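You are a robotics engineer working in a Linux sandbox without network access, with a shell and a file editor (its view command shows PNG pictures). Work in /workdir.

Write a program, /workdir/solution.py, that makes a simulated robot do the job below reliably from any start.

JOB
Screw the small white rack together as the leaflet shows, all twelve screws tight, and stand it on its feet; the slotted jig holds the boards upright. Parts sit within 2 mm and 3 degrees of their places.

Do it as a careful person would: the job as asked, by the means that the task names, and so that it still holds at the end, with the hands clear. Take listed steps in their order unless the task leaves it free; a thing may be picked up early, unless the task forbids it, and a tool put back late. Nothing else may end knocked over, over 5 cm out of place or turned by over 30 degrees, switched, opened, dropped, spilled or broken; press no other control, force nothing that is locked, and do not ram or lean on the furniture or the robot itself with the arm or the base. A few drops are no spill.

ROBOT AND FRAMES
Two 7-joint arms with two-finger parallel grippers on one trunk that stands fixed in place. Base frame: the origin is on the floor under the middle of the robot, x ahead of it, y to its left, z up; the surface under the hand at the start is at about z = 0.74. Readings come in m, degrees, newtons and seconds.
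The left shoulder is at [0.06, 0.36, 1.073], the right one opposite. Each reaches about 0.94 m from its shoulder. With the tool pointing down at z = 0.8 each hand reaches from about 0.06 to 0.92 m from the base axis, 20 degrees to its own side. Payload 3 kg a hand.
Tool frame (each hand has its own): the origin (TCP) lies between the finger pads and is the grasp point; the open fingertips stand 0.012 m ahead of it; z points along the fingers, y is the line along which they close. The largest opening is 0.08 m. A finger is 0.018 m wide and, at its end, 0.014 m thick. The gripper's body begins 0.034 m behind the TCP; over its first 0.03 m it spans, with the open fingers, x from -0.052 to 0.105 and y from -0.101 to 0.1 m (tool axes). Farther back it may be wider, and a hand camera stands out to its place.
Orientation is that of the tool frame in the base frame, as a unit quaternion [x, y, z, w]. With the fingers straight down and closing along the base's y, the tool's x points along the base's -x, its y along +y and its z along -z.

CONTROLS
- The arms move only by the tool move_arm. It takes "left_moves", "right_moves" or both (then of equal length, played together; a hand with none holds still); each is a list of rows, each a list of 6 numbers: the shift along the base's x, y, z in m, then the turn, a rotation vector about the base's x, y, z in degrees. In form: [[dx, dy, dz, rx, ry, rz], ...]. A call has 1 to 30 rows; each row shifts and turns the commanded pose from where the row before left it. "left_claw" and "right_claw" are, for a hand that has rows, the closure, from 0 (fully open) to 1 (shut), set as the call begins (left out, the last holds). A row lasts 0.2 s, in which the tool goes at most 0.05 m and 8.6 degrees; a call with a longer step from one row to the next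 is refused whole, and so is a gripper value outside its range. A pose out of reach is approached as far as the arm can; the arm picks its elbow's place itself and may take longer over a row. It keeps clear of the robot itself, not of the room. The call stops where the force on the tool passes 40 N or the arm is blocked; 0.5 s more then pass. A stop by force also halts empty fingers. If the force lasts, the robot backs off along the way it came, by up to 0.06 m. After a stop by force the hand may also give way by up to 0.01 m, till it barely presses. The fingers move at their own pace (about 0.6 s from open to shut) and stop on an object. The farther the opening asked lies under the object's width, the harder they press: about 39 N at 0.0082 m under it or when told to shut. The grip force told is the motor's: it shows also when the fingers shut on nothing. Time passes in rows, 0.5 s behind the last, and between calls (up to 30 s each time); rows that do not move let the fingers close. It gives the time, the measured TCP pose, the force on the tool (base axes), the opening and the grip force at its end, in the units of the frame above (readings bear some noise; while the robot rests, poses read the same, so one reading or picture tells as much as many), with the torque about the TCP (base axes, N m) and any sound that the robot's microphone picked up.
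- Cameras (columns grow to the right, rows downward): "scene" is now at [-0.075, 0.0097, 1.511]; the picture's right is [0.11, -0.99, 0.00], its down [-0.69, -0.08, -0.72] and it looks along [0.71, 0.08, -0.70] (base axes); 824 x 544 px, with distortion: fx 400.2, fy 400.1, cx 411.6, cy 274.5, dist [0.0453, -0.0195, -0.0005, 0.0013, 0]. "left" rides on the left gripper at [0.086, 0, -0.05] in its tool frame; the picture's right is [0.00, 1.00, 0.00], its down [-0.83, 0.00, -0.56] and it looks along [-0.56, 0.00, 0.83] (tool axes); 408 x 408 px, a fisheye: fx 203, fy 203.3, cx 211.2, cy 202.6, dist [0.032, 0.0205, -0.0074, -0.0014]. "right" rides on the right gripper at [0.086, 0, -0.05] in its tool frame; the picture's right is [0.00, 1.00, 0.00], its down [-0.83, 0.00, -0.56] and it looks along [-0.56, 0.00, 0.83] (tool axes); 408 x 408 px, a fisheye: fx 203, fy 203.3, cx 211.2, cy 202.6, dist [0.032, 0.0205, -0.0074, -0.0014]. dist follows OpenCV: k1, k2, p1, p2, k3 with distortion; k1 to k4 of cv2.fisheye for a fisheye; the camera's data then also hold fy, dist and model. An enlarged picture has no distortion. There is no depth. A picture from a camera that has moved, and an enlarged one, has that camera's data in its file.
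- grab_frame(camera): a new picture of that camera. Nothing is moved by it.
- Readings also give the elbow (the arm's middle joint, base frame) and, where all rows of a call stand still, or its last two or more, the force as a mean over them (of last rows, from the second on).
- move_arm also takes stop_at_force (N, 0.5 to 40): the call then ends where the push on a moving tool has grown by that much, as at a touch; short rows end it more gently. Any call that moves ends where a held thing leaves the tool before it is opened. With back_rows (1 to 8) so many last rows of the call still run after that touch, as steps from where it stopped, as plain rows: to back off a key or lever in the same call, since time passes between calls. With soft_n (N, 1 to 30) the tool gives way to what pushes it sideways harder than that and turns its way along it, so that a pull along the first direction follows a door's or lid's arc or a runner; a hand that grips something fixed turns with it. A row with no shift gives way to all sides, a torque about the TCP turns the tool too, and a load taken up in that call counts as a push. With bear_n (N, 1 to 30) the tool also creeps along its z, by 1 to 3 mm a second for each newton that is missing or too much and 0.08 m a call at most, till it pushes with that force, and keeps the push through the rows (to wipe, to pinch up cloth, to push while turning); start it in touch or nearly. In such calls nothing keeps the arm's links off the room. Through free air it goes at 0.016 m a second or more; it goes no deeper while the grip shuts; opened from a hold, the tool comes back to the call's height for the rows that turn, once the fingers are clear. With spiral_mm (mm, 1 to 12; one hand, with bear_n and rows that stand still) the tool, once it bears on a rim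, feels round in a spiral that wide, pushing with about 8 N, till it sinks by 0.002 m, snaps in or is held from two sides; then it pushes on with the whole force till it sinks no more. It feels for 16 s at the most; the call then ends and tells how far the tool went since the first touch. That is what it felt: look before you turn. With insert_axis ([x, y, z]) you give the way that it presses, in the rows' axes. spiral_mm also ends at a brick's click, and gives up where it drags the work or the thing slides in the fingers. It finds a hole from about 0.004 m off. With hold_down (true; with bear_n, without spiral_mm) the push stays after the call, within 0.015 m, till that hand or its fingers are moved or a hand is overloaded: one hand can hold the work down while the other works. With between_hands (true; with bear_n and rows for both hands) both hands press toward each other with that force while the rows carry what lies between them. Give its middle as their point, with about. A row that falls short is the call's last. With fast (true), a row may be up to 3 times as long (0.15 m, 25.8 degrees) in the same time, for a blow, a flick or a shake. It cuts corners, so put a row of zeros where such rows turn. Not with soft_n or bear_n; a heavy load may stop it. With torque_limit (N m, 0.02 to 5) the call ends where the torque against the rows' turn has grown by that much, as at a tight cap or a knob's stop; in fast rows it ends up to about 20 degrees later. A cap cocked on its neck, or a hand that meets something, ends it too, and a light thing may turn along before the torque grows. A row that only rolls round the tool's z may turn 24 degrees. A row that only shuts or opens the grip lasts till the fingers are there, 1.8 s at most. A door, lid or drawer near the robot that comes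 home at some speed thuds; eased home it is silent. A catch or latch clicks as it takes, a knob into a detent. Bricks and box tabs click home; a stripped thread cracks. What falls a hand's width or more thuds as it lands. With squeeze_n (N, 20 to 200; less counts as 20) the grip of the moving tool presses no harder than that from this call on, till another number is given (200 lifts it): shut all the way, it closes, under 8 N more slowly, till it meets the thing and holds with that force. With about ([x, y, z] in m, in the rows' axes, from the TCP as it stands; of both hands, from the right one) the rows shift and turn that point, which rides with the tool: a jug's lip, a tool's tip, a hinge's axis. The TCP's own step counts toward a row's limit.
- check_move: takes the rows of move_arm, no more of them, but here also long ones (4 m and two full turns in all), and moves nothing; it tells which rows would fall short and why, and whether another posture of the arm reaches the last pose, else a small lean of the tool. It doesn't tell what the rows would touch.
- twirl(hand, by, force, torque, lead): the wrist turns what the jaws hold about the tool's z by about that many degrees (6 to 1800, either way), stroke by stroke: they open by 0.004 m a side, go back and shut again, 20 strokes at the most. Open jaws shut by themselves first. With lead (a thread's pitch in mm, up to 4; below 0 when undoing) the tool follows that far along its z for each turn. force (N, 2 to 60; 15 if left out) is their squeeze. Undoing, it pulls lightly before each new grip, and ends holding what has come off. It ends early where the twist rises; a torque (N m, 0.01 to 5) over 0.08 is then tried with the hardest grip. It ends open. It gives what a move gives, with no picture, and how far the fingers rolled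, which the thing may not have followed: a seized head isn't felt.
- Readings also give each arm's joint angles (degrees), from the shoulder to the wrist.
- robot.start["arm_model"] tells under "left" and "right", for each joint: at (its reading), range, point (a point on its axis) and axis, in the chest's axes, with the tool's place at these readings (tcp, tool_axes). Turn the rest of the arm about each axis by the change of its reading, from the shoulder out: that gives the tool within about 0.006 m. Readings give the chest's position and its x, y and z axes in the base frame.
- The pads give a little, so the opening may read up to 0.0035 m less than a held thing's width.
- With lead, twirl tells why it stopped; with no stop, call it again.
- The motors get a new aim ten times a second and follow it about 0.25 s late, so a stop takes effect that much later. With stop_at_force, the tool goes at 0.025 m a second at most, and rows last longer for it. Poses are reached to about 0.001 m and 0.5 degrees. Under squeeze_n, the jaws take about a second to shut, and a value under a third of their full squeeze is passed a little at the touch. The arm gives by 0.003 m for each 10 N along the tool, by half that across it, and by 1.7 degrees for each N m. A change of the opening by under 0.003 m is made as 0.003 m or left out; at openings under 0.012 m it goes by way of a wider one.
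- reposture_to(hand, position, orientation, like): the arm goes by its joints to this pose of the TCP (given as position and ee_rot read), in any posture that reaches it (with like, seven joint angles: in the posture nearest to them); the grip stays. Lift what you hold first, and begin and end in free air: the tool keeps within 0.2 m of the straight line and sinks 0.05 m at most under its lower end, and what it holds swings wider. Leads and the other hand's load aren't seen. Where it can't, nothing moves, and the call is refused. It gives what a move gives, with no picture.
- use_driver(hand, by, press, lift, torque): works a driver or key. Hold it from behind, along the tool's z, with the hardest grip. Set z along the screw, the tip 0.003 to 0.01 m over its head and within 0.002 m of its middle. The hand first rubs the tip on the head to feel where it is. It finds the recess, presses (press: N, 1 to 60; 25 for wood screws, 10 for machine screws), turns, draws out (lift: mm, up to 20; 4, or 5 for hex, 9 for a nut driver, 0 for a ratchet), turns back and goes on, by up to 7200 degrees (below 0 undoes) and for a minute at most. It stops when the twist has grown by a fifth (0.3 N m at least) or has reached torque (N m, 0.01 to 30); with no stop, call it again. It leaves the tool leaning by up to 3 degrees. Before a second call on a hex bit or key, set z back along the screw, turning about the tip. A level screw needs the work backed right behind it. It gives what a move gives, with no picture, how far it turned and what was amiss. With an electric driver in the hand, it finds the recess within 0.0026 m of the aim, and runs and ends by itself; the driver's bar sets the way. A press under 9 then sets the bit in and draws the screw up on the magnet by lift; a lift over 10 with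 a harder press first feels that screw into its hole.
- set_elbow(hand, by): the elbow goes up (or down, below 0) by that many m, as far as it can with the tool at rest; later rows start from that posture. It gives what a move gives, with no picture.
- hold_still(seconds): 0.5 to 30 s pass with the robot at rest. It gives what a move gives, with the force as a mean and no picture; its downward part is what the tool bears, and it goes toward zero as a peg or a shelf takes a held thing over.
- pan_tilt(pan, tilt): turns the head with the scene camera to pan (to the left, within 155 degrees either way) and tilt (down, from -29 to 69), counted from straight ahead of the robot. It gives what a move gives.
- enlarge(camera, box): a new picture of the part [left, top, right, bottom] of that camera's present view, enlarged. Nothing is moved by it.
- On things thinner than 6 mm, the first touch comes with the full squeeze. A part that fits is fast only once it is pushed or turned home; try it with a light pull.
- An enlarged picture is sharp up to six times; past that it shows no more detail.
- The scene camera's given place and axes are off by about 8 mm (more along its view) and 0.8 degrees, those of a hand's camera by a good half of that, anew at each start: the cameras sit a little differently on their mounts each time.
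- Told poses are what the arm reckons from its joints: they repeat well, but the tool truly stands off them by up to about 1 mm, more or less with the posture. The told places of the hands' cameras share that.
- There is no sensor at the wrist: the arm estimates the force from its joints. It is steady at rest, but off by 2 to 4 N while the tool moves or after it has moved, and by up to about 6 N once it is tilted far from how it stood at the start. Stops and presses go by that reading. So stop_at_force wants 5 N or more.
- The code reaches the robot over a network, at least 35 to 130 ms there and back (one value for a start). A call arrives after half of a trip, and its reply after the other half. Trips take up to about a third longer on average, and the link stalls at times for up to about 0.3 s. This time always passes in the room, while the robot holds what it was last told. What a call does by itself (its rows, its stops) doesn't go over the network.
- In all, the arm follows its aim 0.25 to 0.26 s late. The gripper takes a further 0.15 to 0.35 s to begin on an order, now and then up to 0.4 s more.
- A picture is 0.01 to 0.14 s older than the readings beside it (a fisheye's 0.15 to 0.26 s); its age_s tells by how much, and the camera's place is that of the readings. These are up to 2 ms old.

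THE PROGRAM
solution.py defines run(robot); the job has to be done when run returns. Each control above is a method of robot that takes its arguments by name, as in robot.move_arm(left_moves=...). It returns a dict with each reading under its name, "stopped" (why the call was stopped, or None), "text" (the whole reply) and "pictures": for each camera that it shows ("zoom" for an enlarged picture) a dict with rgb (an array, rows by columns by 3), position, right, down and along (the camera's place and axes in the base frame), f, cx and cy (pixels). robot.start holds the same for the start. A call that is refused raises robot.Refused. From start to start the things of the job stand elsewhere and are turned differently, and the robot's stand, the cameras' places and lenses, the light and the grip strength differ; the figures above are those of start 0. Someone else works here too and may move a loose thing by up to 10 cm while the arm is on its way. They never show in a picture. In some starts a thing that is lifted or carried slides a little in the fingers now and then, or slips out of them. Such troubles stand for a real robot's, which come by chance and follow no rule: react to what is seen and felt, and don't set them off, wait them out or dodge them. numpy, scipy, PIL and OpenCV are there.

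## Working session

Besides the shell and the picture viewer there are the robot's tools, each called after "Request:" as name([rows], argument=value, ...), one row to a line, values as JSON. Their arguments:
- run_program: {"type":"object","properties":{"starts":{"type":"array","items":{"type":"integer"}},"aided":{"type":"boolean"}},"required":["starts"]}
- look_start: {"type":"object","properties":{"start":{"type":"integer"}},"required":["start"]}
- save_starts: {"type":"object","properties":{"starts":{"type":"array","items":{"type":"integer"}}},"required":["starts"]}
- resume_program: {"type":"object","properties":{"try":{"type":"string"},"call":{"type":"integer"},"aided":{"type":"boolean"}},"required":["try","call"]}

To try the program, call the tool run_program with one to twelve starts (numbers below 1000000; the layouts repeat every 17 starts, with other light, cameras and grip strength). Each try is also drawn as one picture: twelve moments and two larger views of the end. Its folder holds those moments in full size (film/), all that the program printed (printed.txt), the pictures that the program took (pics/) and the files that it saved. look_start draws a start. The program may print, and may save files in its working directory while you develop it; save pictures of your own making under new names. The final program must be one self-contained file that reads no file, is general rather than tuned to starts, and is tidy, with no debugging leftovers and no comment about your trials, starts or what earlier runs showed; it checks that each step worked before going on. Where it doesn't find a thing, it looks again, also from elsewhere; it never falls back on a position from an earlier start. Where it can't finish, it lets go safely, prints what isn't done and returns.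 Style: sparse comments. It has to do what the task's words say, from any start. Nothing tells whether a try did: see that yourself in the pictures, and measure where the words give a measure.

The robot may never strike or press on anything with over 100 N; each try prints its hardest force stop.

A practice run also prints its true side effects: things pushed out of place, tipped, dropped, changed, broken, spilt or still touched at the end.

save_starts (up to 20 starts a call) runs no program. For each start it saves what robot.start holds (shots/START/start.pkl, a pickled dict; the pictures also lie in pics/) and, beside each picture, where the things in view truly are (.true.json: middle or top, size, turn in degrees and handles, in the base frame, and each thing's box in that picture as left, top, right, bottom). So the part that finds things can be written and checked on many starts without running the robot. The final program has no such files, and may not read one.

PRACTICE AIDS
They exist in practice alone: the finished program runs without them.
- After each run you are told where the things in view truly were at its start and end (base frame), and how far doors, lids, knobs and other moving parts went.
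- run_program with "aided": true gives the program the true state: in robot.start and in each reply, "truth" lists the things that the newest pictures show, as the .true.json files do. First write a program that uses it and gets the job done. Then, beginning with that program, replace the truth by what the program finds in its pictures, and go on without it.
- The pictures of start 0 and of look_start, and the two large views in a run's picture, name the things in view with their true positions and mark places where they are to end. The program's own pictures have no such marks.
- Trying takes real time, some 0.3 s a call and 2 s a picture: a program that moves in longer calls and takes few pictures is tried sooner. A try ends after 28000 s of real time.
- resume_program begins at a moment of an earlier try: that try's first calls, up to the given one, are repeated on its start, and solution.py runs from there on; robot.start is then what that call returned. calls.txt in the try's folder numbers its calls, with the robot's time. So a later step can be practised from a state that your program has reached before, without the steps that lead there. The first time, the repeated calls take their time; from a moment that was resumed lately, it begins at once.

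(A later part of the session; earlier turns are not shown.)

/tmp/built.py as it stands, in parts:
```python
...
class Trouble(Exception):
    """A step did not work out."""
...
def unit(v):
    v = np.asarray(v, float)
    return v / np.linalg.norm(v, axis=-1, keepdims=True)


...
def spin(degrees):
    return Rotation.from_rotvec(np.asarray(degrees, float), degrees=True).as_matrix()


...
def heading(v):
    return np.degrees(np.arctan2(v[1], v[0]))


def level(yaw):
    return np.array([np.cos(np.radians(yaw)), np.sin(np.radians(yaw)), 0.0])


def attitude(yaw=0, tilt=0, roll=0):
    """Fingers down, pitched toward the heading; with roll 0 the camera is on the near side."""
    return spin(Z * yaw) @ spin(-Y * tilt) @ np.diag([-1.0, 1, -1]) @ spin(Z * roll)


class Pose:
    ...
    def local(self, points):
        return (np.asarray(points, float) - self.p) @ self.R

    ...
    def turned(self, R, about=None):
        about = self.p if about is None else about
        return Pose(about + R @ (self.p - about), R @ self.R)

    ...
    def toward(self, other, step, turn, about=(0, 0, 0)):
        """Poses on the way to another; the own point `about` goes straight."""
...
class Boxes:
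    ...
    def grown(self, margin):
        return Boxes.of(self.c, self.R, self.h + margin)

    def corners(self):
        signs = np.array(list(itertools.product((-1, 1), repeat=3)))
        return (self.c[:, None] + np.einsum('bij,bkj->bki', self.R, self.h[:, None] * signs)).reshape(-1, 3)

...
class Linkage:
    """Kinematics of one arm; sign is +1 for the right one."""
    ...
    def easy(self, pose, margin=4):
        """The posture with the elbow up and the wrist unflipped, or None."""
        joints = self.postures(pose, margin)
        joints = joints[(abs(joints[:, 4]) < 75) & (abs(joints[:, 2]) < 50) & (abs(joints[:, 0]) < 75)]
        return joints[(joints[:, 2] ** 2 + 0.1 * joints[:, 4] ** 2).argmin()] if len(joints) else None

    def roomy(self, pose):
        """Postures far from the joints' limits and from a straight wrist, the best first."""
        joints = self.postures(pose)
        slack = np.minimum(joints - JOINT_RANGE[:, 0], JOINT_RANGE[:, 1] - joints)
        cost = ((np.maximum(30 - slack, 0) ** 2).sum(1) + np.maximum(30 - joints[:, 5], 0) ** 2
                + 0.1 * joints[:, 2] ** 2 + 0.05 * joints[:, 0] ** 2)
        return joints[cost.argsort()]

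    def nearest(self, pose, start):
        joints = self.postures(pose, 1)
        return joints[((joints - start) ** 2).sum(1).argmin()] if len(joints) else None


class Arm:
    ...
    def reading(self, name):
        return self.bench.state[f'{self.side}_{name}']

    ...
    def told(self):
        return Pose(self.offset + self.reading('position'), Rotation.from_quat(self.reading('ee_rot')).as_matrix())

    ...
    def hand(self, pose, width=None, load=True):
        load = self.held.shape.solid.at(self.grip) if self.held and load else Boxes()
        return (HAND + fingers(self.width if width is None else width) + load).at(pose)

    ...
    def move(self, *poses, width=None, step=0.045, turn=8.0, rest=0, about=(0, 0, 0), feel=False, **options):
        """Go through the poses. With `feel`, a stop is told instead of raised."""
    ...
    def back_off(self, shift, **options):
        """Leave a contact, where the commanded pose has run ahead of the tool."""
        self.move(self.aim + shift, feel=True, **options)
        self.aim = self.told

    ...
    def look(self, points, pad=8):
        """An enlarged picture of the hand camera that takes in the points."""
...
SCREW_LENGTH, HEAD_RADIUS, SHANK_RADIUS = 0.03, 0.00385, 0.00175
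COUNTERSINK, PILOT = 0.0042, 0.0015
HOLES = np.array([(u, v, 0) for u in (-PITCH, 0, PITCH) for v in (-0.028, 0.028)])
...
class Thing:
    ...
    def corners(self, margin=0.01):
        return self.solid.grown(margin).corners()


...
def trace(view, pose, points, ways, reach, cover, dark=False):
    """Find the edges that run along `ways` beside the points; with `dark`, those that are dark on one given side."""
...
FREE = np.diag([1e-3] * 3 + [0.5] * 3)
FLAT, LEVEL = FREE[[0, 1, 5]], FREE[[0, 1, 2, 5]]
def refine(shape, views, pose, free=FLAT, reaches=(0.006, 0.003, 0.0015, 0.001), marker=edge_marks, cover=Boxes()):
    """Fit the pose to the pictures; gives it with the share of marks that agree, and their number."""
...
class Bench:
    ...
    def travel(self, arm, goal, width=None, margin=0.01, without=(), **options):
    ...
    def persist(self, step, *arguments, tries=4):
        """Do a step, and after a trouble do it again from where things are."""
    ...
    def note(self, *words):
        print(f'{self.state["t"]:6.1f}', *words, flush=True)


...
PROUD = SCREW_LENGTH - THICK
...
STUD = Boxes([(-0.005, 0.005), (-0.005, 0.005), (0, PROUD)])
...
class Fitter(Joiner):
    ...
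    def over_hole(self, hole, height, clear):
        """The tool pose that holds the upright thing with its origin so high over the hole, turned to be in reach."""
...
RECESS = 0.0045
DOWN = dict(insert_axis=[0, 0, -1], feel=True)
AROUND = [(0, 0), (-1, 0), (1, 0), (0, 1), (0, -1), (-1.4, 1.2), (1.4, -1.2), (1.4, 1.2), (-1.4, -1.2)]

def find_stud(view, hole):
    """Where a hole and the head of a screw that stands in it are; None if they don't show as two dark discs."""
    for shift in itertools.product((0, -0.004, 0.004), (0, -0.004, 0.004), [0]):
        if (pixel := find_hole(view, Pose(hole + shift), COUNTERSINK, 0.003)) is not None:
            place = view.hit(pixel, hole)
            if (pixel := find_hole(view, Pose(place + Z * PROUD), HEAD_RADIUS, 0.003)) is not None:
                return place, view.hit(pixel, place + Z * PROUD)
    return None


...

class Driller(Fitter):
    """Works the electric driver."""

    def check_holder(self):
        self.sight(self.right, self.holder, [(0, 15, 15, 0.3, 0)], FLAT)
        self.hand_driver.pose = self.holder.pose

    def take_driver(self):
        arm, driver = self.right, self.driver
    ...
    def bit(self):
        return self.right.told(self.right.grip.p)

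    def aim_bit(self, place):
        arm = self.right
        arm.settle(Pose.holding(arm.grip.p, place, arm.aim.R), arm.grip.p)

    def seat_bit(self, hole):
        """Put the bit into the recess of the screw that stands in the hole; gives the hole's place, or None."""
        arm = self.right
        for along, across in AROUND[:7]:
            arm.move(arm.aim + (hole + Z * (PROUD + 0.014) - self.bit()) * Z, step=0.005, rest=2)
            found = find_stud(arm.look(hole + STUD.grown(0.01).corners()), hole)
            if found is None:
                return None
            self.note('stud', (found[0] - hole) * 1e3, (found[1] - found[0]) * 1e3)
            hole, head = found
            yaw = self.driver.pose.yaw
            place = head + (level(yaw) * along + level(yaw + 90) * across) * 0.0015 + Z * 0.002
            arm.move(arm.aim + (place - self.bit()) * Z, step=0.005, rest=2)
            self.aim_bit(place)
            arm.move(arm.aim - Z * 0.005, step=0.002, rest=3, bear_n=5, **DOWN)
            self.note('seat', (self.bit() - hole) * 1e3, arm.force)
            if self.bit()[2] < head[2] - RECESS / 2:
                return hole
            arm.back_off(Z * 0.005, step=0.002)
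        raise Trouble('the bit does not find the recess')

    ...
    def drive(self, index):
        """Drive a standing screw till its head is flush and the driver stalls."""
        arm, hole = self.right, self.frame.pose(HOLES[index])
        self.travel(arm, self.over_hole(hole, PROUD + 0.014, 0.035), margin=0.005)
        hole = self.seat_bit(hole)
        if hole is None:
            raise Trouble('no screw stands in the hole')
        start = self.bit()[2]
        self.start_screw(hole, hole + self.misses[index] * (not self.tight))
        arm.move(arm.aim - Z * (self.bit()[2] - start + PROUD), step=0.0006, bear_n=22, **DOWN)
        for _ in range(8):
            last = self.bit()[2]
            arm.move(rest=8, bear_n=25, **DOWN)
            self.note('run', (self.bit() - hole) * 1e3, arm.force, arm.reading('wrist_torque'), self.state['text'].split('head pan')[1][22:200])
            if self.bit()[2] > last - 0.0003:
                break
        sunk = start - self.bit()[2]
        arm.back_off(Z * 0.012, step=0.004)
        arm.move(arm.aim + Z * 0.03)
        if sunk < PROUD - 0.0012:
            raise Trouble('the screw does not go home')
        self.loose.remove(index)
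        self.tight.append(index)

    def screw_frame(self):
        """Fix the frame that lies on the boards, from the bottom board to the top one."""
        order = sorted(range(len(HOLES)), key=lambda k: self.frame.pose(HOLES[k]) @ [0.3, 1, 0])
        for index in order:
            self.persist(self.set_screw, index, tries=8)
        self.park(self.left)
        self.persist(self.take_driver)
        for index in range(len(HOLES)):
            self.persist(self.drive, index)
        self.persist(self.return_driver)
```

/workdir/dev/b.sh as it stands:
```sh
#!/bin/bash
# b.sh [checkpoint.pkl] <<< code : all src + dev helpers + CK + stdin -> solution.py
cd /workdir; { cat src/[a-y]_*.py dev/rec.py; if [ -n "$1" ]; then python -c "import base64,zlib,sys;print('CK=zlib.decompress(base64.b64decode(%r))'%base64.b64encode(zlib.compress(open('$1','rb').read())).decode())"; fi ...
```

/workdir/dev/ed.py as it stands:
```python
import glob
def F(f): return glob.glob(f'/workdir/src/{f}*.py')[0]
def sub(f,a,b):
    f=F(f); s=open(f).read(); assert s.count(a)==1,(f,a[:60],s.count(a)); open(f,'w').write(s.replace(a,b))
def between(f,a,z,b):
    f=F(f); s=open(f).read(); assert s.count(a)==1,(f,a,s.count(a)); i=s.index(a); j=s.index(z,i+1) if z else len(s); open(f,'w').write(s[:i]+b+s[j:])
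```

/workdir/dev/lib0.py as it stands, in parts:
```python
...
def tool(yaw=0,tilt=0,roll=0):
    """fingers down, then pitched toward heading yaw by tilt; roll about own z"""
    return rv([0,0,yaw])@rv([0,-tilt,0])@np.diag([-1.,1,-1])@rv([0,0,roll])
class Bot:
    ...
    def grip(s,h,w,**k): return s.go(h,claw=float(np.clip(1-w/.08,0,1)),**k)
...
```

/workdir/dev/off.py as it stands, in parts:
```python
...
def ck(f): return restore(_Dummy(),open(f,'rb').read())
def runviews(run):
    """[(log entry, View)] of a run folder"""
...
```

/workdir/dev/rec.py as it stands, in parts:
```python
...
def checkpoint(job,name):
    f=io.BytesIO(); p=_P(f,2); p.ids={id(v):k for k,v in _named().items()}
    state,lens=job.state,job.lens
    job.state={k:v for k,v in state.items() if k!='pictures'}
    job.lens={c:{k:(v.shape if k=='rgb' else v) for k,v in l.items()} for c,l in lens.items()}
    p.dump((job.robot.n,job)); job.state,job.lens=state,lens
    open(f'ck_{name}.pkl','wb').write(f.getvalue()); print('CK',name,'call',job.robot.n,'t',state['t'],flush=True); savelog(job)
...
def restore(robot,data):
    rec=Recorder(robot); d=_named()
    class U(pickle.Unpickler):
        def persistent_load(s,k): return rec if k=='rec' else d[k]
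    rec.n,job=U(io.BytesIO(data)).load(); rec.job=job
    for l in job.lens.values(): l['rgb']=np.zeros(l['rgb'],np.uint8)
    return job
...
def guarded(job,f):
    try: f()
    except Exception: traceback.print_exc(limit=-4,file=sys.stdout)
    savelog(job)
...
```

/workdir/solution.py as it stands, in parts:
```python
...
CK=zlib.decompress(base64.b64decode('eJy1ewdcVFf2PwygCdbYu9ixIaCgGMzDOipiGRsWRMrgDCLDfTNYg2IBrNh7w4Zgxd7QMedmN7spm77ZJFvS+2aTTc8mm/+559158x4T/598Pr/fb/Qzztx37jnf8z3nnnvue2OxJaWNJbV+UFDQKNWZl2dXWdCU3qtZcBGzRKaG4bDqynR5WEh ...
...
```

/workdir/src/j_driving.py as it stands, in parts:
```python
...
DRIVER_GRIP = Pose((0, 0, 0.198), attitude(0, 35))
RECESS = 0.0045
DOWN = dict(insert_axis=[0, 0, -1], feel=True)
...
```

```bash
cd /workdir && python - <<'EOF'
exec(open('/workdir/dev/ed.py').read())
between('j_','def find_stud(view, hole):','class Driller','''HOLE_RIM, HEAD_RIM, HEAD_FLANKS = (COUNTERSINK, 3, 115), (HEAD_RADIUS, 65, 180), (HEAD_RADIUS, 55, 125)


def rim_marks(view, disc, pose, reach, cover):
    """Marks on a dark disc, given as its radius and the span of angles from the camera's side that are free."""
    near = heading(pose.local(view.pose.p))
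    spokes = np.array([level(near + sign * angle) for angle in range(*disc[1:], 6) for sign in (-1, 1)])
    return trace(view, pose, spokes * disc[0], np.cross(Z, spokes), reach, cover, dark=True)


def find_rim(views, place, disc):
    pose, share, _ = refine(disc, views, Pose(place), FREE[:len(views) + 1], (0.003, 0.0015, 0.0006), rim_marks)
    return pose.p if share > 0.65 else None


def find_stud(views, hole):
    """Where a hole and the head of the screw in it are, by the last of two views."""
    places = [find_rim([view], hole, HOLE_RIM) for view in views]
    if any(place is None for place in places):
        raise Trouble('the hole is not where it was')
    views[0].pose += places[1] - places[0]
    for height in (0.0145, 0.009, 0.003):
        head = find_rim(views, places[1] + Z * height, HEAD_RIM)
        if head is not None and np.linalg.norm((head - places[1])[:2]) < 0.0035:
            return places[1], head
    raise Trouble('no screw shows in the hole')


''')
between('j_','    def seat_bit(self, hole):','    def screw_frame','''    def around(self, step):
        yaw = self.driver.pose.yaw
        return [(level(yaw) * along + level(yaw + 90) * across) * step for along, across in AROUND]

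    def look_at_stud(self, index):
        arm, hole, views = self.right, self.frame.pose(HOLES[index]), []
        hover = self.over_hole(hole, PROUD + 0.014, 0.035)
        for pose in (hover - hover.R[:, 1] * 0.07, hover)[::-1 if self.bit()[2] < hole[2] + 0.025 else 1]:
            self.travel(arm, pose, margin=0.005, rest=2)
            views.append(arm.look(hole + STUD.grown(0.01).corners()))
        hole_, head = find_stud(views, hole)
        self.note('stud', index, (hole_ - hole) * 1e3, (head - hole_) * 1e3)
        return hole_, head

    def seat_bit(self, head):
        """Put the bit into the recess, and learn from that where its tip is in the hand."""
        arm = self.right
        for offset in self.around(0.0015):
            arm.move(arm.aim + (head + offset + Z * 0.003 - self.bit()), step=0.008, rest=2)
            self.aim_bit(head + offset + Z * 0.003)
            arm.move(arm.aim - Z * 0.006, step=0.002, rest=5, bear_n=5, **DOWN)
            depth = head[2] - self.bit()[2]
            self.note('seat', (self.bit() - head) * 1e3, arm.force)
            if 0.4 * RECESS < depth < RECESS + 0.0045:
                return
            arm.back_off(Z * (depth + 0.003), step=0.003)
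        raise Trouble('the bit does not find the recess')

    def true_bit(self, height):
        """Correct the place of the bit in the hand by the head that it sits in."""
        arm = self.right
        view = arm.look(self.bit() + STUD.grown(0.01).corners())
        tip = view.tool(arm.grip.p)
        head = find_rim([view], np.r_[tip[:2], height], HEAD_FLANKS)
        self.note('bit', head is not None and (head - tip) * 1e3)
        if head is not None:
            arm.grip = Pose(view.tool.local(np.r_[head[:2], tip[2]]), arm.grip.R)

    def start_screw(self, pilot):
        """Hang a screw that stands beside its pilot hole over it by the bit's magnet, and press till it bites."""
        arm, start = self.right, self.bit()[2]
        for offset in self.around(0.0013):
            arm.back_off(Z * 0.004, step=0.002, rest=2)
            self.aim_bit(np.r_[pilot[:2], start + 0.001] + offset)
            arm.move(arm.aim - Z * 0.002, arm.aim - Z * 0.004 - level(self.driver.pose.yaw) * 0.001, step=0.001)
            arm.move(rest=10, bear_n=12, **DOWN)
            self.note('pressed', (self.bit() - pilot) * 1e3, arm.force)
            if self.bit()[2] < start - 0.002:
                return
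        arm.back_off(Z * 0.008, step=0.002)
        raise Trouble('the screw does not bite')

    def run_driver(self, depth):
        """Press on the seated driver, which starts it, till it stalls; gives whether it holds a torque then."""
        arm = self.right
        arm.move(arm.aim - Z * depth, step=0.0006, bear_n=24, **DOWN)
        for _ in range(8):
            last = self.bit()[2]
            arm.move(rest=8, bear_n=28, **DOWN)
            self.note('run', (self.bit()[2] - self.frame.pose.p[2]) * 1e3, arm.force, arm.reading('wrist_torque'))
            if self.bit()[2] > last - 0.0003:
                break
        arm.back_off(Z * 0.016, step=0.004)

    def drive(self, index):
        """Drive a screw till the driver stalls with its head flush."""
        hole, head = self.look_at_stud(index)
        proud = head[2] - hole[2]
        self.seat_bit(head)
        self.true_bit(head[2])
        if proud > PROUD - 0.0015:
            self.start_screw(hole + self.misses[index] * (not self.tight))
        self.run_driver(min(proud, PROUD - 0.003))
        hole, head = self.look_at_stud(index)
        if head[2] > hole[2] + 0.0015:
            raise Trouble('the screw does not go home')
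        self.loose.remove(index)
        self.tight.append(index)

''')
sub('j_',"by the last of two views","as the second of two views shows them")
sub('j_',"""        for pose in (hover - hover.R[:, 1] * 0.07, hover)[::-1 if self.bit()[2] < hole[2] + 0.025 else 1]:
            self.travel(arm, pose, margin=0.005, rest=2)""","""        for side in sides:
            self.travel(arm, hover - hover.R[:, 1] * side, margin=0.005, rest=2)""")
sub('j_',"def look_at_stud(self, index):","def look_at_stud(self, index, sides=(0.07, 0)):")
sub('j_',"""        hole, head = self.look_at_stud(index)
        if head[2] >""","""        hole, head = self.look_at_stud(index, (0, 0.07))
        if head[2] >""")
sub('j_',"arm.back_off(Z * 0.016, step=0.004)","arm.back_off(Z * 0.012, step=0.004)\n        arm.move(arm.aim + Z * 0.022)")
sub('j_',"till it stalls; gives whether it holds a torque then.","till it stalls.")
EOF
dev/b.sh runs/037_start18/ck_set.pkl <<'EOF'
def run(robot):
    j=restore(robot,CK)
    def go():
        for index in range(6):
            j.robot.tag=f'drive{index}'
            j.persist(j.drive,index)
        checkpoint(j,'driven')
        j.persist(j.return_driver)
        checkpoint(j,'sideA')
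    guarded(j,go)
EOF
python - <<'EOF'
exec(open('/workdir/dev/off.py').read())
j=ck('/workdir/runs/037_start18/ck_set.pkl'); hole=j.frame.pose(HOLES[0])
for l,v in runviews('/workdir/runs/038_start18'):
    if l['n'] in (541,548,556,570,573,576):
        p=find_rim([v],hole,HOLE_RIM); print(l['n'],(p-hole)*1e3, np.degrees(np.arccos(-unit(p-v.pose.p)[2])))
        for h in (0.016,0.013,0.009,0.003,0):
            for d in (HEAD_RIM,HEAD_FLANKS):
                q=find_rim([v],p+Z*h,d); print('   ',h,None if q is None else (q-p)*1e3,end='')
            print()
EOF
```

```text
541 [-0.8415 -0.2037  0.    ] 23.786173564096117
    0.016 [-1.8518 -0.7519 16.    ]    0.016 [-1.7407 -0.7517 16.    ]
    0.013 [-0.3972 -0.6024 13.    ]    0.013 [-0.3988 -0.6097 13.    ]
    0.009 [ 1.5405 -0.3993  9.    ]    0.009 [ 1.4302 -0.417   9.    ]
    0.003 None    0.003 [-1.6948 -0.1994  3.    ]
    0 None    0 [-0.5069 -0.0535  0.    ]
548 [-1.0993 -0.0186  0.    ] 26.22375757933026
    0.016 None    0.016 [-1.359  -0.9999 16.    ]
    0.013 None    0.013 [ 0.152  -0.8419 13.    ]
    0.009 None    0.009 [ 2.1399 -0.6319  9.    ]
    0.003 [-1.1228 -0.1608  3.    ]    0.003 [-1.8611 -0.229   3.    ]
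    0 [0.5151 0.018  0.    ]    0 None
556 [-0.8171 -0.3337  0.    ] 26.643614596713864
    0.016 None    0.016 [-2.3212  0.0714 16.    ]
    0.013 None    0.013 [-1.0445  0.0868 13.    ]
    0.009 None    0.009 [1.0324 0.3137 9.    ]
    0.003 None    0.003 [-1.8939 -0.2069  3.    ]
    0 [0.7162 0.1267 0.    ]    0 None
570 [-0.4695 -0.3672  0.    ] 23.455868228581764
    0.016 None    0.016 None
    0.013 None    0.013 None
    0.009 None    0.009 None
    0.003 [-1.165  -0.0973  3.    ]    0.003 [-1.7867 -0.2014  3.    ]
    0 [0.1899 0.0438 0.    ]    0 None
573 [-0.6596 -0.3602  0.    ] 23.601021919451664
    0.016 None    0.016 None
    0.013 None    0.013 None
    0.009 None    0.009 None
    0.003 [-1.154  -0.1149  3.    ]    0.003 None
    0 [0.2126 0.0282 0.    ]    0 None
576 [-0.6594 -0.397   0.    ] 23.600341893374363
    0.016 None    0.016 None
    0.013 None    0.013 None
    0.009 None    0.009 None
    0.003 [-1.1629 -0.1033  3.    ]    0.003 [-1.7667 -0.2018  3.    ]
    0 [0.2029 0.0355 0.    ]    0 None
```

Request:
resume_program(try="037_start18", call=536)

```text
start 18: the program ran to its end; ended at 950 s after 126 calls; force stops 0; side effects: dr power is still touched; picture: runs/039_start18/film.png
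truly, at the start (base frame, m): small ladder frame middle [0.645, 0.0, 0.747], turned -90.0 degrees; small shelf board middle [0.75, 0.464, 0.795], turned -4.0 degrees; small shelf board middle [0.746, 0.415, 0.795], turned -4.0 degrees; small shelf board middle [0.743, 0.365, 0.795], turned -4.0 degrees; small ladder frame middle [0.735, 0.258, 0.765], turned -4.0 degrees; black screw middle [0.646, -0.18, 0.743], turned 124.0 degrees; slotted jig middle [0.787, 0.015, 0.76], turned -91.0 degrees; shelf board insert middle [0.741, 0.34, 0.755], turned -94.0 degrees; screw holder middle [0.73, -0.3, 0.775], turned -90.0 degrees; cross screwdriver middle [0.824, -0.345, 0.843], turned -90.0 degrees; electric cross screwdriver middle [0.822, -0.256, 0.901], turned -90.0 degrees; way bar (green end pushed in: it drives in; red: o middle [0.817, -0.256, 0.85], slid to 0.005 (shut -0.005, open 0.005); electric cross screwdriver shaft middle [0.823, -0.255, 0.797], turned to -0.1 degrees (shut 0.0, open 360.0)
truly, at the end (base frame, m): small ladder frame middle [0.621, 0.02, 0.925], turned 92.0 degrees; small shelf board middle [0.618, 0.101, 0.833], turned -87.0 degrees; small shelf board middle [0.621, 0.001, 0.833], turned -87.0 degrees; small shelf board middle [0.624, -0.099, 0.833], turned -88.0 degrees; small ladder frame middle [0.735, 0.258, 0.765], turned -4.0 degrees; black screw middle [0.728, -0.201, 0.746], turned 150.0 degrees; black screw middle [0.593, 0.0, 0.917], turned -104.0 degrees; black screw middle [0.757, -0.199, 0.743], turned 30.0 degrees; black screw middle [0.59, 0.1, 0.917], turned -108.0 degrees; black screw middle [0.543, -0.289, 0.743], turned 136.0 degrees; black screw middle [0.65, 0.001, 0.917], turned 157.0 degrees; black screw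 middle [0.652, -0.098, 0.917], turned -148.0 degrees; black screw middle [0.646, 0.102, 0.917], turned -44.0 degrees; electric cross screwdriver middle [0.625, 0.039, 1.118], turned -64.0 degrees; way bar (green end pushed in: it drives in; red: o middle [0.619, 0.036, 1.068], slid to 0.005 (shut -0.005, open 0.005); electric cross screwdriver shaft middle [0.622, 0.038, 1.014], turned to -16067.4 degrees (shut 0.0, open 360.0)
truly, parts that move: way bar (green end pushed in: it drives in; red: o slides from -5 (shut) to 5 (open) mm: 5 at the start, 5 to 5 on the way, 5 at the end; electric cross screwdriver shaft turns from 0 (shut) to 360 (open) degrees: -0.1 at the start, -16068.4 to -0.1 on the way, -16067.4 at the end
CK driven call 662 t 950.1
Traceback (most recent call last):
  File "solution.py", line 1849, in return_driver
    self.check_holder()
    ~~~~~~~~~~~~~~~~~^^
  File "solution.py", line 1833, in check_holder
    self.sight(self.right, self.holder, [(0, 15, 15, 0.3, 0)], FLAT)
    ~~~~~~~~~~^^^^^^^^^^^^^^^^^^^^^^^^^^^^^^^^^^^^^^^^^^^^^^^^^^^^^^
  File "solution.py", line 1260, in sight
    views = self.survey(arm, thing.pose.p, thing.corners(0.02 + 0.05 * attempt), stances, width)
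  File "solution.py", line 1046, in survey
    raise Trouble(f'the {arm.side} camera cannot get a view')
<run_path>.Trouble: the right camera cannot get a view
```

```bash
cd /workdir && cat runs/039_start18/notes.txt
```

```text
 803.4 #541 stud 0 [-0.7118  0.2816  0.    ] [-0.4917 -0.6114 13.1857]
 809.8 #547 seat [ 0.5544  0.0064 -2.5799] [1.7 0.5 2.9]
 809.8 #548 bit [ 0.3369 -0.3451  2.7726]
 817.1 #550 run -3.172526464438885 [ 0.1 -1.1 26. ] [-0.36, 0.42, 0.64]
 819.2 #551 run -3.3696446723973095 [ 1.3 -1.6 25. ] [-0.11, 0.29, 0.7]
 826.3 #559 stud 0 [-0.2325  0.0243  0.    ] [ 0.0366 -0.0211  0.1834]
 829.3 #563 stud 1 [-0.1977 -0.2825  0.    ] [ 0.6974 -0.1074 13.0566]
 835.7 #569 seat [ 0.3147  0.316  -3.0922] [ 2.1 -0.1  3.4]
 835.7 #570 bit [-1.1477  0.141   3.2426]
 842.9 #572 run -3.9827167791082196 [ 0.8 -1.1 25.3] [-0.27, 0.22, 0.65]
 845.1 #573 run -4.081854198336732 [ 2.2 -1.2 24.8] [-0.2, 0.31, 0.71]
 851.5 #580 stud 1 [-0.7847  0.2658  0.    ] [-0.0737 -0.1018  0.5403]
 854.6 #584 stud 2 [-0.1345  0.3787  0.    ] [-0.9889 -0.3131 13.3041]
 861.0 #590 seat [ 2.0581 -0.0378 -3.8866] [1.7 0.1 1.6]
 861.0 #591 bit [-0.8162 -0.2866  3.9982]
 868.3 #593 run -4.284963648273354 [ 0.  -1.5 25.4] [-0.15, 0.28, 0.55]
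 870.5 #594 run -4.484963648273332 [ 2.2 -0.6 24.5] [-0.29, 0.07, 0.57]
 876.7 #601 stud 2 [-0.1959  0.1206  0.    ] [ 0.0735 -0.0317  0.1682]
 879.7 #605 stud 3 [0.1595 0.4845 0.    ] [-0.9463 -0.1928 13.3191]
 884.9 #610 seat [ 0.2054 -0.1746 -4.4834] [1.1 0.  2.4]
 884.9 #611 bit [ 1.1148 -0.032   4.3453]
 892.1 #613 run -4.618781174799302 [ 0.9 -2.8 26.3] [-0.39, 0.47, 0.81]
 894.3 #614 run -4.81878117479928 [ 2.4 -2.  24.8] [-0.41, 0.39, 0.62]
 900.5 #621 stud 3 [-0.2786  0.1707  0.    ] [0.1091 0.0643 0.1106]
 904.1 #625 stud 4 [-0.2429 -0.5837  0.    ] [ 0.1437 -0.5417 13.2122]
 910.5 #631 seat [-0.2667  0.0954 -4.7684] [2.2 0.6 1.4]
 910.5 #632 bit [-0.8643 -0.2754  4.9698]
 917.8 #634 run -5.452689251063458 [ 0.2 -0.6 24.3] [-0.19, -0.07, 0.5]
 919.9 #635 run -5.54855611849181 [ 1.2 -0.2 24.2] [-0.35, -0.01, 0.43]
 926.3 #642 stud 4 [-0.9014  0.0991  0.    ] [0.1988 0.129  0.0165]
 929.3 #646 stud 5 [-0.2642  0.0741  0.    ] [-0.0461 -0.4223 13.367 ]
 934.5 #651 seat [ 0.2186 -0.6098 -5.5122] [1.5 1.  2.2]
 934.5 #652 bit [0.2402 0.3359 5.5547]
 941.8 #654 run -5.58745651358783 [ 0.5 -0.7 24.9] [-0.2, 0.54, 0.69]
 943.9 #655 run -5.58635778367611 [ 0.2 -0.3 24.6] [-0.18, 0.46, 0.65]
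 950.1 #662 stud 5 [-0.6705 -0.161   0.    ] [-0.1538 -0.1699  0.7676]
 950.1 #662 the right camera cannot get a view; trying again
 950.1 #662 the right camera cannot get a view; trying again
 950.1 #662 the right camera cannot get a view; trying again
```

```bash
cd /workdir && python - <<'EOF'
exec(open('/workdir/dev/ed.py').read())
sub('j_',"RECESS = 0.0045","RECESS = 0.0033")
sub('j_',"HOLE_RIM, HEAD_RIM, HEAD_FLANKS = (COUNTERSINK, 3, 115), (HEAD_RADIUS, 65, 180), (HEAD_RADIUS, 55, 125)","HOLE_RIM, HEAD_RIM = (COUNTERSINK, 3, 115), (HEAD_RADIUS, 65, 180)")
sub('j_',"[(0, 15, 15, 0.3, 0)], FLAT)","[(0, 35, -20, 0.38, 0)], FLAT)")
between('j_','    def true_bit','    def start_screw','')
sub('j_',"        self.true_bit(head[2])\n","")
sub('j_','''"""Put the bit into the recess, and learn from that where its tip is in the hand."""
        arm''','''arm''')
sub('j_',"if 0.4 * RECESS < depth < RECESS + 0.0045:","if 0.45 * RECESS < depth < RECESS + 0.005:")
sub('j_','''till it stalls."""''','''till it stalls; gives the tool's pose then."""''')
sub('j_','''        arm.back_off(Z * 0.012, step=0.004)
        arm.move(arm.aim + Z * 0.022)
''','''        stalled = arm.told
        arm.back_off(Z * 0.012, step=0.004)
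        arm.move(arm.aim + Z * 0.022)
        return stalled
''')
sub('j_','''        self.run_driver(min(proud, PROUD - 0.003))
        hole, head = self.look_at_stud(index, (0, 0.07))
        if head[2] > hole[2] + 0.0015:
            raise Trouble('the screw does not go home')
''','''        stalled = self.run_driver(min(proud, PROUD - 0.003))
        slip = hole - Z * RECESS - stalled(arm.grip.p)
        hole, head = self.look_at_stud(index, (0, 0.07))
        if head[2] > hole[2] + 0.0015:
            raise Trouble('the screw does not go home')
        arm.grip += (slip * [0.5, 0.5, 1]) @ stalled.R
''')
sub('j_','''        hole, head = self.look_at_stud(index)
        proud''','''        arm, (hole, head) = self.right, self.look_at_stud(index)
        proud''')
EOF
dev/b.sh runs/039_start18/ck_driven.pkl <<'EOF'
def run(robot):
    j=restore(robot,CK)
    def go():
        j.right.grip += (Z*0.0023) @ j.right.told.R
        j.persist(j.return_driver)
        checkpoint(j,'sideA')
    guarded(j,go)
EOF
```

```text
(no output)
```

Request:
resume_program(try="039_start18", call=662)

```text
start 18: the program ran to its end; ended at 967 s after 11 calls; force stops 0; side effects: none; picture: runs/040_start18/film.png
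truly, at the start (base frame, m): small ladder frame middle [0.645, 0.0, 0.747], turned -90.0 degrees; small shelf board middle [0.75, 0.464, 0.795], turned -4.0 degrees; small shelf board middle [0.746, 0.415, 0.795], turned -4.0 degrees; small shelf board middle [0.743, 0.365, 0.795], turned -4.0 degrees; small ladder frame middle [0.735, 0.258, 0.765], turned -4.0 degrees; black screw middle [0.646, -0.18, 0.743], turned 124.0 degrees; slotted jig middle [0.787, 0.015, 0.76], turned -91.0 degrees; shelf board insert middle [0.741, 0.34, 0.755], turned -94.0 degrees; screw holder middle [0.73, -0.3, 0.775], turned -90.0 degrees; cross screwdriver middle [0.824, -0.345, 0.843], turned -90.0 degrees; electric cross screwdriver middle [0.822, -0.256, 0.901], turned -90.0 degrees; way bar (green end pushed in: it drives in; red: o middle [0.817, -0.256, 0.85], slid to 0.005 (shut -0.005, open 0.005); electric cross screwdriver shaft middle [0.823, -0.255, 0.797], turned to -0.1 degrees (shut 0.0, open 360.0)
truly, at the end (base frame, m): small ladder frame middle [0.621, 0.02, 0.925], turned 92.0 degrees; small shelf board middle [0.618, 0.101, 0.833], turned -87.0 degrees; small shelf board middle [0.621, 0.001, 0.833], turned -87.0 degrees; small shelf board middle [0.624, -0.099, 0.833], turned -88.0 degrees; small ladder frame middle [0.735, 0.258, 0.765], turned -4.0 degrees; black screw middle [0.728, -0.201, 0.746], turned 150.0 degrees; black screw middle [0.593, 0.0, 0.917], turned -104.0 degrees; black screw middle [0.757, -0.199, 0.743], turned 30.0 degrees; black screw middle [0.59, 0.1, 0.917], turned -108.0 degrees; black screw middle [0.786, -0.195, 0.743], turned -68.0 degrees; black screw middle [0.543, -0.289, 0.743], turned 136.0 degrees; black screw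 middle [0.65, 0.001, 0.917], turned 157.0 degrees; black screw middle [0.652, -0.098, 0.917], turned -148.0 degrees; electric cross screwdriver middle [0.821, -0.255, 0.901], turned -91.0 degrees; way bar (green end pushed in: it drives in; red: o middle [0.815, -0.255, 0.851], slid to 0.005 (shut -0.005, open 0.005); cross screwdriver middle [0.817, -0.347, 0.843], turned -91.0 degrees
truly, parts that move: way bar (green end pushed in: it drives in; red: o slides from -5 (shut) to 5 (open) mm: 5 at the start, 5 to 5 on the way, 5 at the end; electric cross screwdriver shaft turns from 0 (shut) to 360 (open) degrees: -0.1 at the start, -16067.4 to -0.1 on the way, -16067.4 at the end
CK sideA call 673 t 967.0
```

```bash
cd /workdir && cat runs/040_start18/notes.txt; ls runs/040_start18/film; ls start0/pics; ls *.png 2>/dev/null | head
```

```text
 953.1 #664 edges holder True 209 0.82 [ 0.7231 -0.2986  0.7396] [ 0.    0.   -0.77]
 953.1 #664 holes holder 2 1.0 [ 0.7234 -0.2987  0.7396] [ 0.    0.   -0.87]
 957.9 #670 down stopped in row 4 (right hand): the force on the tool changed by as much as was asked; the commanded pose now lies on the row's line, as far along as the tool got [ 0.7934 -0.2985 55.2958] [ 2.9  0.  -1.2]
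 964.4 #671 spiral [-1.2066  1.4015 -0.5042]
00_793s.png
01_793s.png
02_836s.png
03_836s.png
04_836s.png
05_880s.png
06_880s.png
07_926s.png
08_926s.png
09_926s.png
10_967s.png
11_967s.png
000_left.json
000_left.png
000_right.json
000_right.png
000_scene.json
000_scene.png
```

View /workdir/runs/040_start18/film.png

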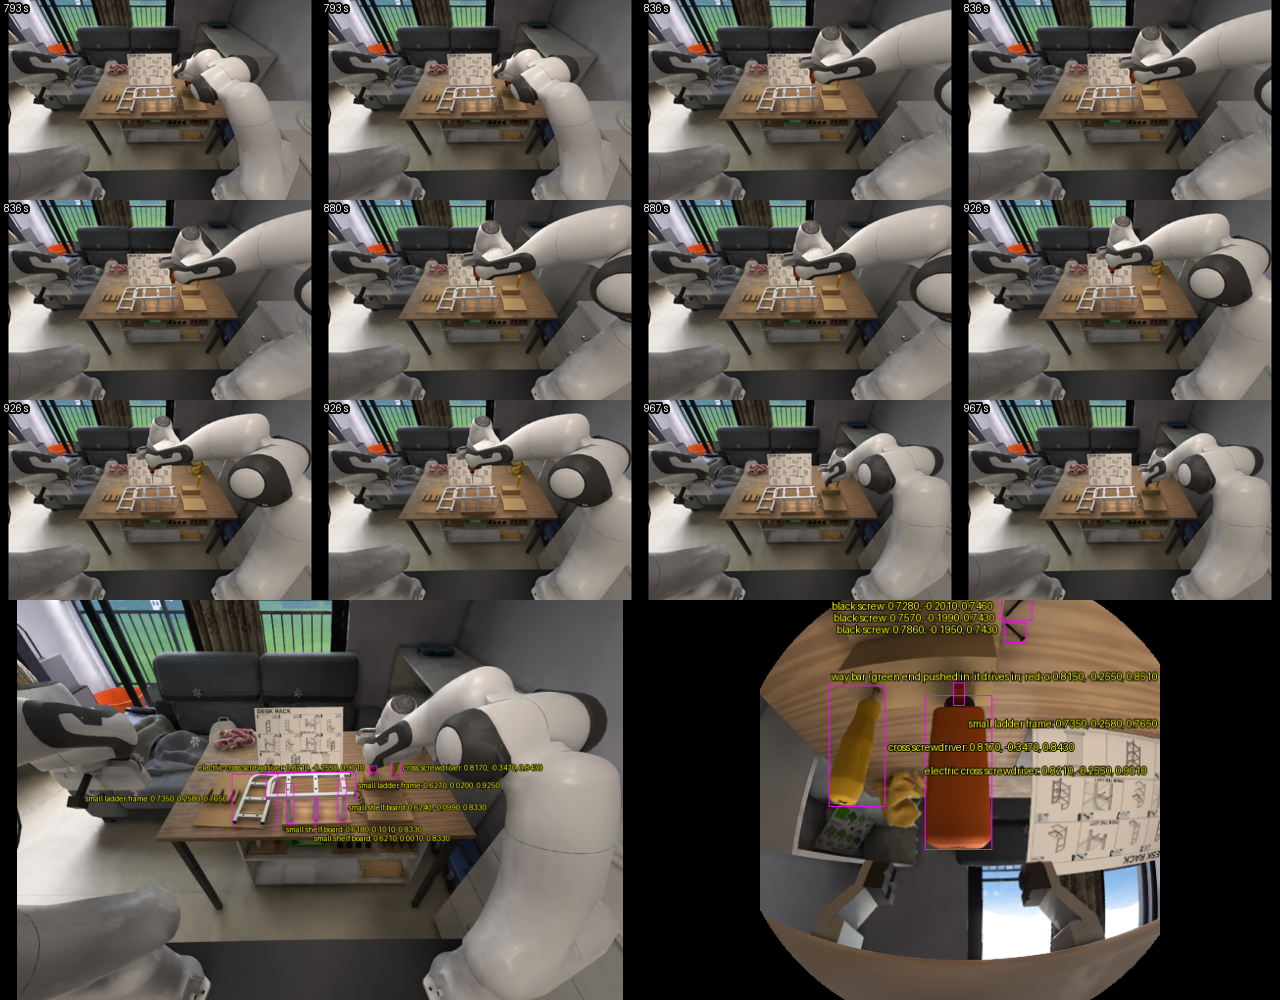

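```bash
cd /workdir && python - <<'EOF'
exec(open('dev/off.py').read())
L=Linkage(-1)
print('park',L.easy(Pose((0.42,0.52,1.06),attitude())))
for xA,yc in ((.645,.1),(.645,-.05),(.695,.1),(.695,0),(.745,0)):
    print('---',xA,yc)
    x=xA-0.03-0.02; y=yc+0.02
    for yaw in (0,):
      for tilt in (90,):
        g=Pose((x,y,0.81),attitude(yaw,tilt,180))
        print(' easy',L.easy(g))
        for q0 in L.roomy(g)[:1]:
            q=q0; print(' grip',q)
            way=[g-X*0.08,g,g+[0.165,-0.02,0],g+[0.165,-0.02,0.045],g+[0,0,0.14],(g+[0,0,0.14]).turned(spin(X*90)),(g+[0,0,0.14]).turned(spin(X*179.9)),(g+[0,0,0.055]).turned(spin(X*179.9)),(g+[-0.08,0,0.055]).turned(spin(X*179.9))]
            for a,b in zip([g]+way,way):
                for p in a.toward(b,0.02,8):
                    n=L.nearest(p,q)
                    if n is None or abs(n-q).max()>40: print('   fail',p.p,n); break
                    q=n
                print('   ',b.p,q.round())
EOF
```

```text
park [-24.056  -26.3099   0.0886 147.1209   0.0457  59.189  -24.    ]
--- 0.645 0.1
 easy None
 grip [  42.8818   39.6672   -6.72    131.7948 -141.8071   80.4873   -2.    ]
    [0.515 0.12  0.81 ] [  50.   36.   -5.  142. -134.   87.    1.]
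    [0.595 0.12  0.81 ] [  43.   40.   -7.  132. -142.   80.   -2.]
    [0.76 0.1  0.81] [  29.   53.   -3.  100. -150.   65.  -11.]
    [0.76  0.1   0.855] [  30.   46.   -4.  104. -149.   62.  -12.]
    [0.595 0.12  0.95 ] [  37.   16.   -3.  141. -144.   70.  -13.]
    [0.595 0.12  0.95 ] [  67.   19.  -32.  140. -140.   65.  -97.]
    [0.595 0.12  0.95 ] [  85.   25.  -50.  139. -138.   59. -181.]
    [0.595 0.12  0.865] [  79.   40.  -41.  134. -134.   63. -172.]
    [0.515 0.12  0.865] [  89.   35.  -41.  145. -127.   68. -172.]
--- 0.645 -0.05
 easy None
 grip [  36.7539   47.4133   11.5443  114.6218 -135.5274   82.6293  -19.    ]
    [ 0.515 -0.03   0.81 ] [  45.   43.   11.  124. -128.   88.  -15.]
    [ 0.595 -0.03   0.81 ] [  37.   47.   12.  115. -136.   83.  -19.]
    [ 0.76 -0.05  0.81] [  31.   63.    8.   80. -141.   64.  -28.]
    [ 0.76  -0.05   0.855] [  31.   57.    7.   84. -139.   62.  -29.]
    [ 0.595 -0.03   0.95 ] [  32.   27.   16.  123. -132.   74.  -27.]
    [ 0.595 -0.03   0.95 ] [  59.   27.  -13.  122. -126.   66. -111.]
    [ 0.595 -0.03   0.95 ] [  83.   34.  -38.  121. -120.   56. -195.]
    [ 0.595 -0.03   0.865] [  80.   46.  -34.  116. -118.   58. -188.]
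    [ 0.515 -0.03   0.865] [  88.   40.  -32.  126. -112.   64. -188.]
--- 0.695 0.1
 easy None
 grip [  45.2668   43.4284  -12.9889  123.5954 -143.0287   73.7313   -1.    ]
    [0.565 0.12  0.81 ] [  45.   38.   -6.  136. -139.   83.   -1.]
    [0.645 0.12  0.81 ] [  45.   43.  -13.  124. -143.   74.   -1.]
    [0.81 0.1  0.81] [  32.   59.  -10.   88. -148.   57.  -10.]
    [0.81  0.1   0.855] [  34.   53.  -12.   91. -147.   54.  -10.]
    [0.645 0.12  0.95 ] [  44.   21.  -14.  132. -145.   64.  -11.]
    [0.645 0.12  0.95 ] [  64.   25.  -34.  131. -143.   60.  -95.]
    [0.645 0.12  0.95 ] [  78.   31.  -48.  130. -140.   55. -179.]
    [0.645 0.12  0.865] [  73.   44.  -40.  126. -137.   59. -172.]
    [0.565 0.12  0.865] [  82.   38.  -41.  138. -131.   65. -172.]
--- 0.695 0
 easy None
 grip [  40.6239   46.8934   -0.3768  113.2018 -137.8424   74.7915  -13.    ]
    [0.565 0.02  0.81 ] [  50.   42.   -2.  125. -131.   80.   -9.]
    [0.645 0.02  0.81 ] [  41.   47.   -0.  113. -138.   75.  -13.]
    [0.81 0.   0.81] [  32.   65.   -1.   74. -141.   56.  -23.]
    [0.81  0.    0.855] [  34.   59.   -4.   79. -139.   53.  -23.]
    [0.645 0.02  0.95 ] [  43.   27.   -4.  121. -135.   65.  -20.]
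    [0.645 0.02  0.95 ] [  65.   30.  -27.  120. -131.   58. -104.]
    [0.645 0.02  0.95 ] [  81.   37.  -44.  119. -127.   50. -188.]
    [0.645 0.02  0.865] [  76.   48.  -38.  115. -125.   54. -182.]
    [0.565 0.02  0.865] [  85.   42.  -37.  127. -120.   61. -182.]
--- 0.745 0
 easy None
 grip [  39.4427   50.8447   -3.1117  104.2902 -139.3903   69.0566  -14.    ]
    [0.615 0.02  0.81 ] [  48.   45.   -5.  117. -134.   75.  -10.]
    [0.695 0.02  0.81 ] [  39.   51.   -3.  104. -139.   69.  -14.]
    [0.86 0.   0.81] [  30.   76.   -3.   55. -138.   47.  -28.]
    [0.86  0.    0.855] [  31.   68.   -4.   61. -138.   46.  -28.]
    [0.695 0.02  0.95 ] [  40.   32.   -5.  112. -138.   61.  -21.]
    [0.695 0.02  0.95 ] [  58.   35.  -24.  111. -133.   54. -105.]
    [0.695 0.02  0.95 ] [  72.   41.  -40.  110. -129.   48. -189.]
    [0.695 0.02  0.865] [  68.   51.  -35.  106. -128.   52. -184.]
    [0.615 0.02  0.865] [  74.   43.  -32.  120. -125.   60. -184.]
```

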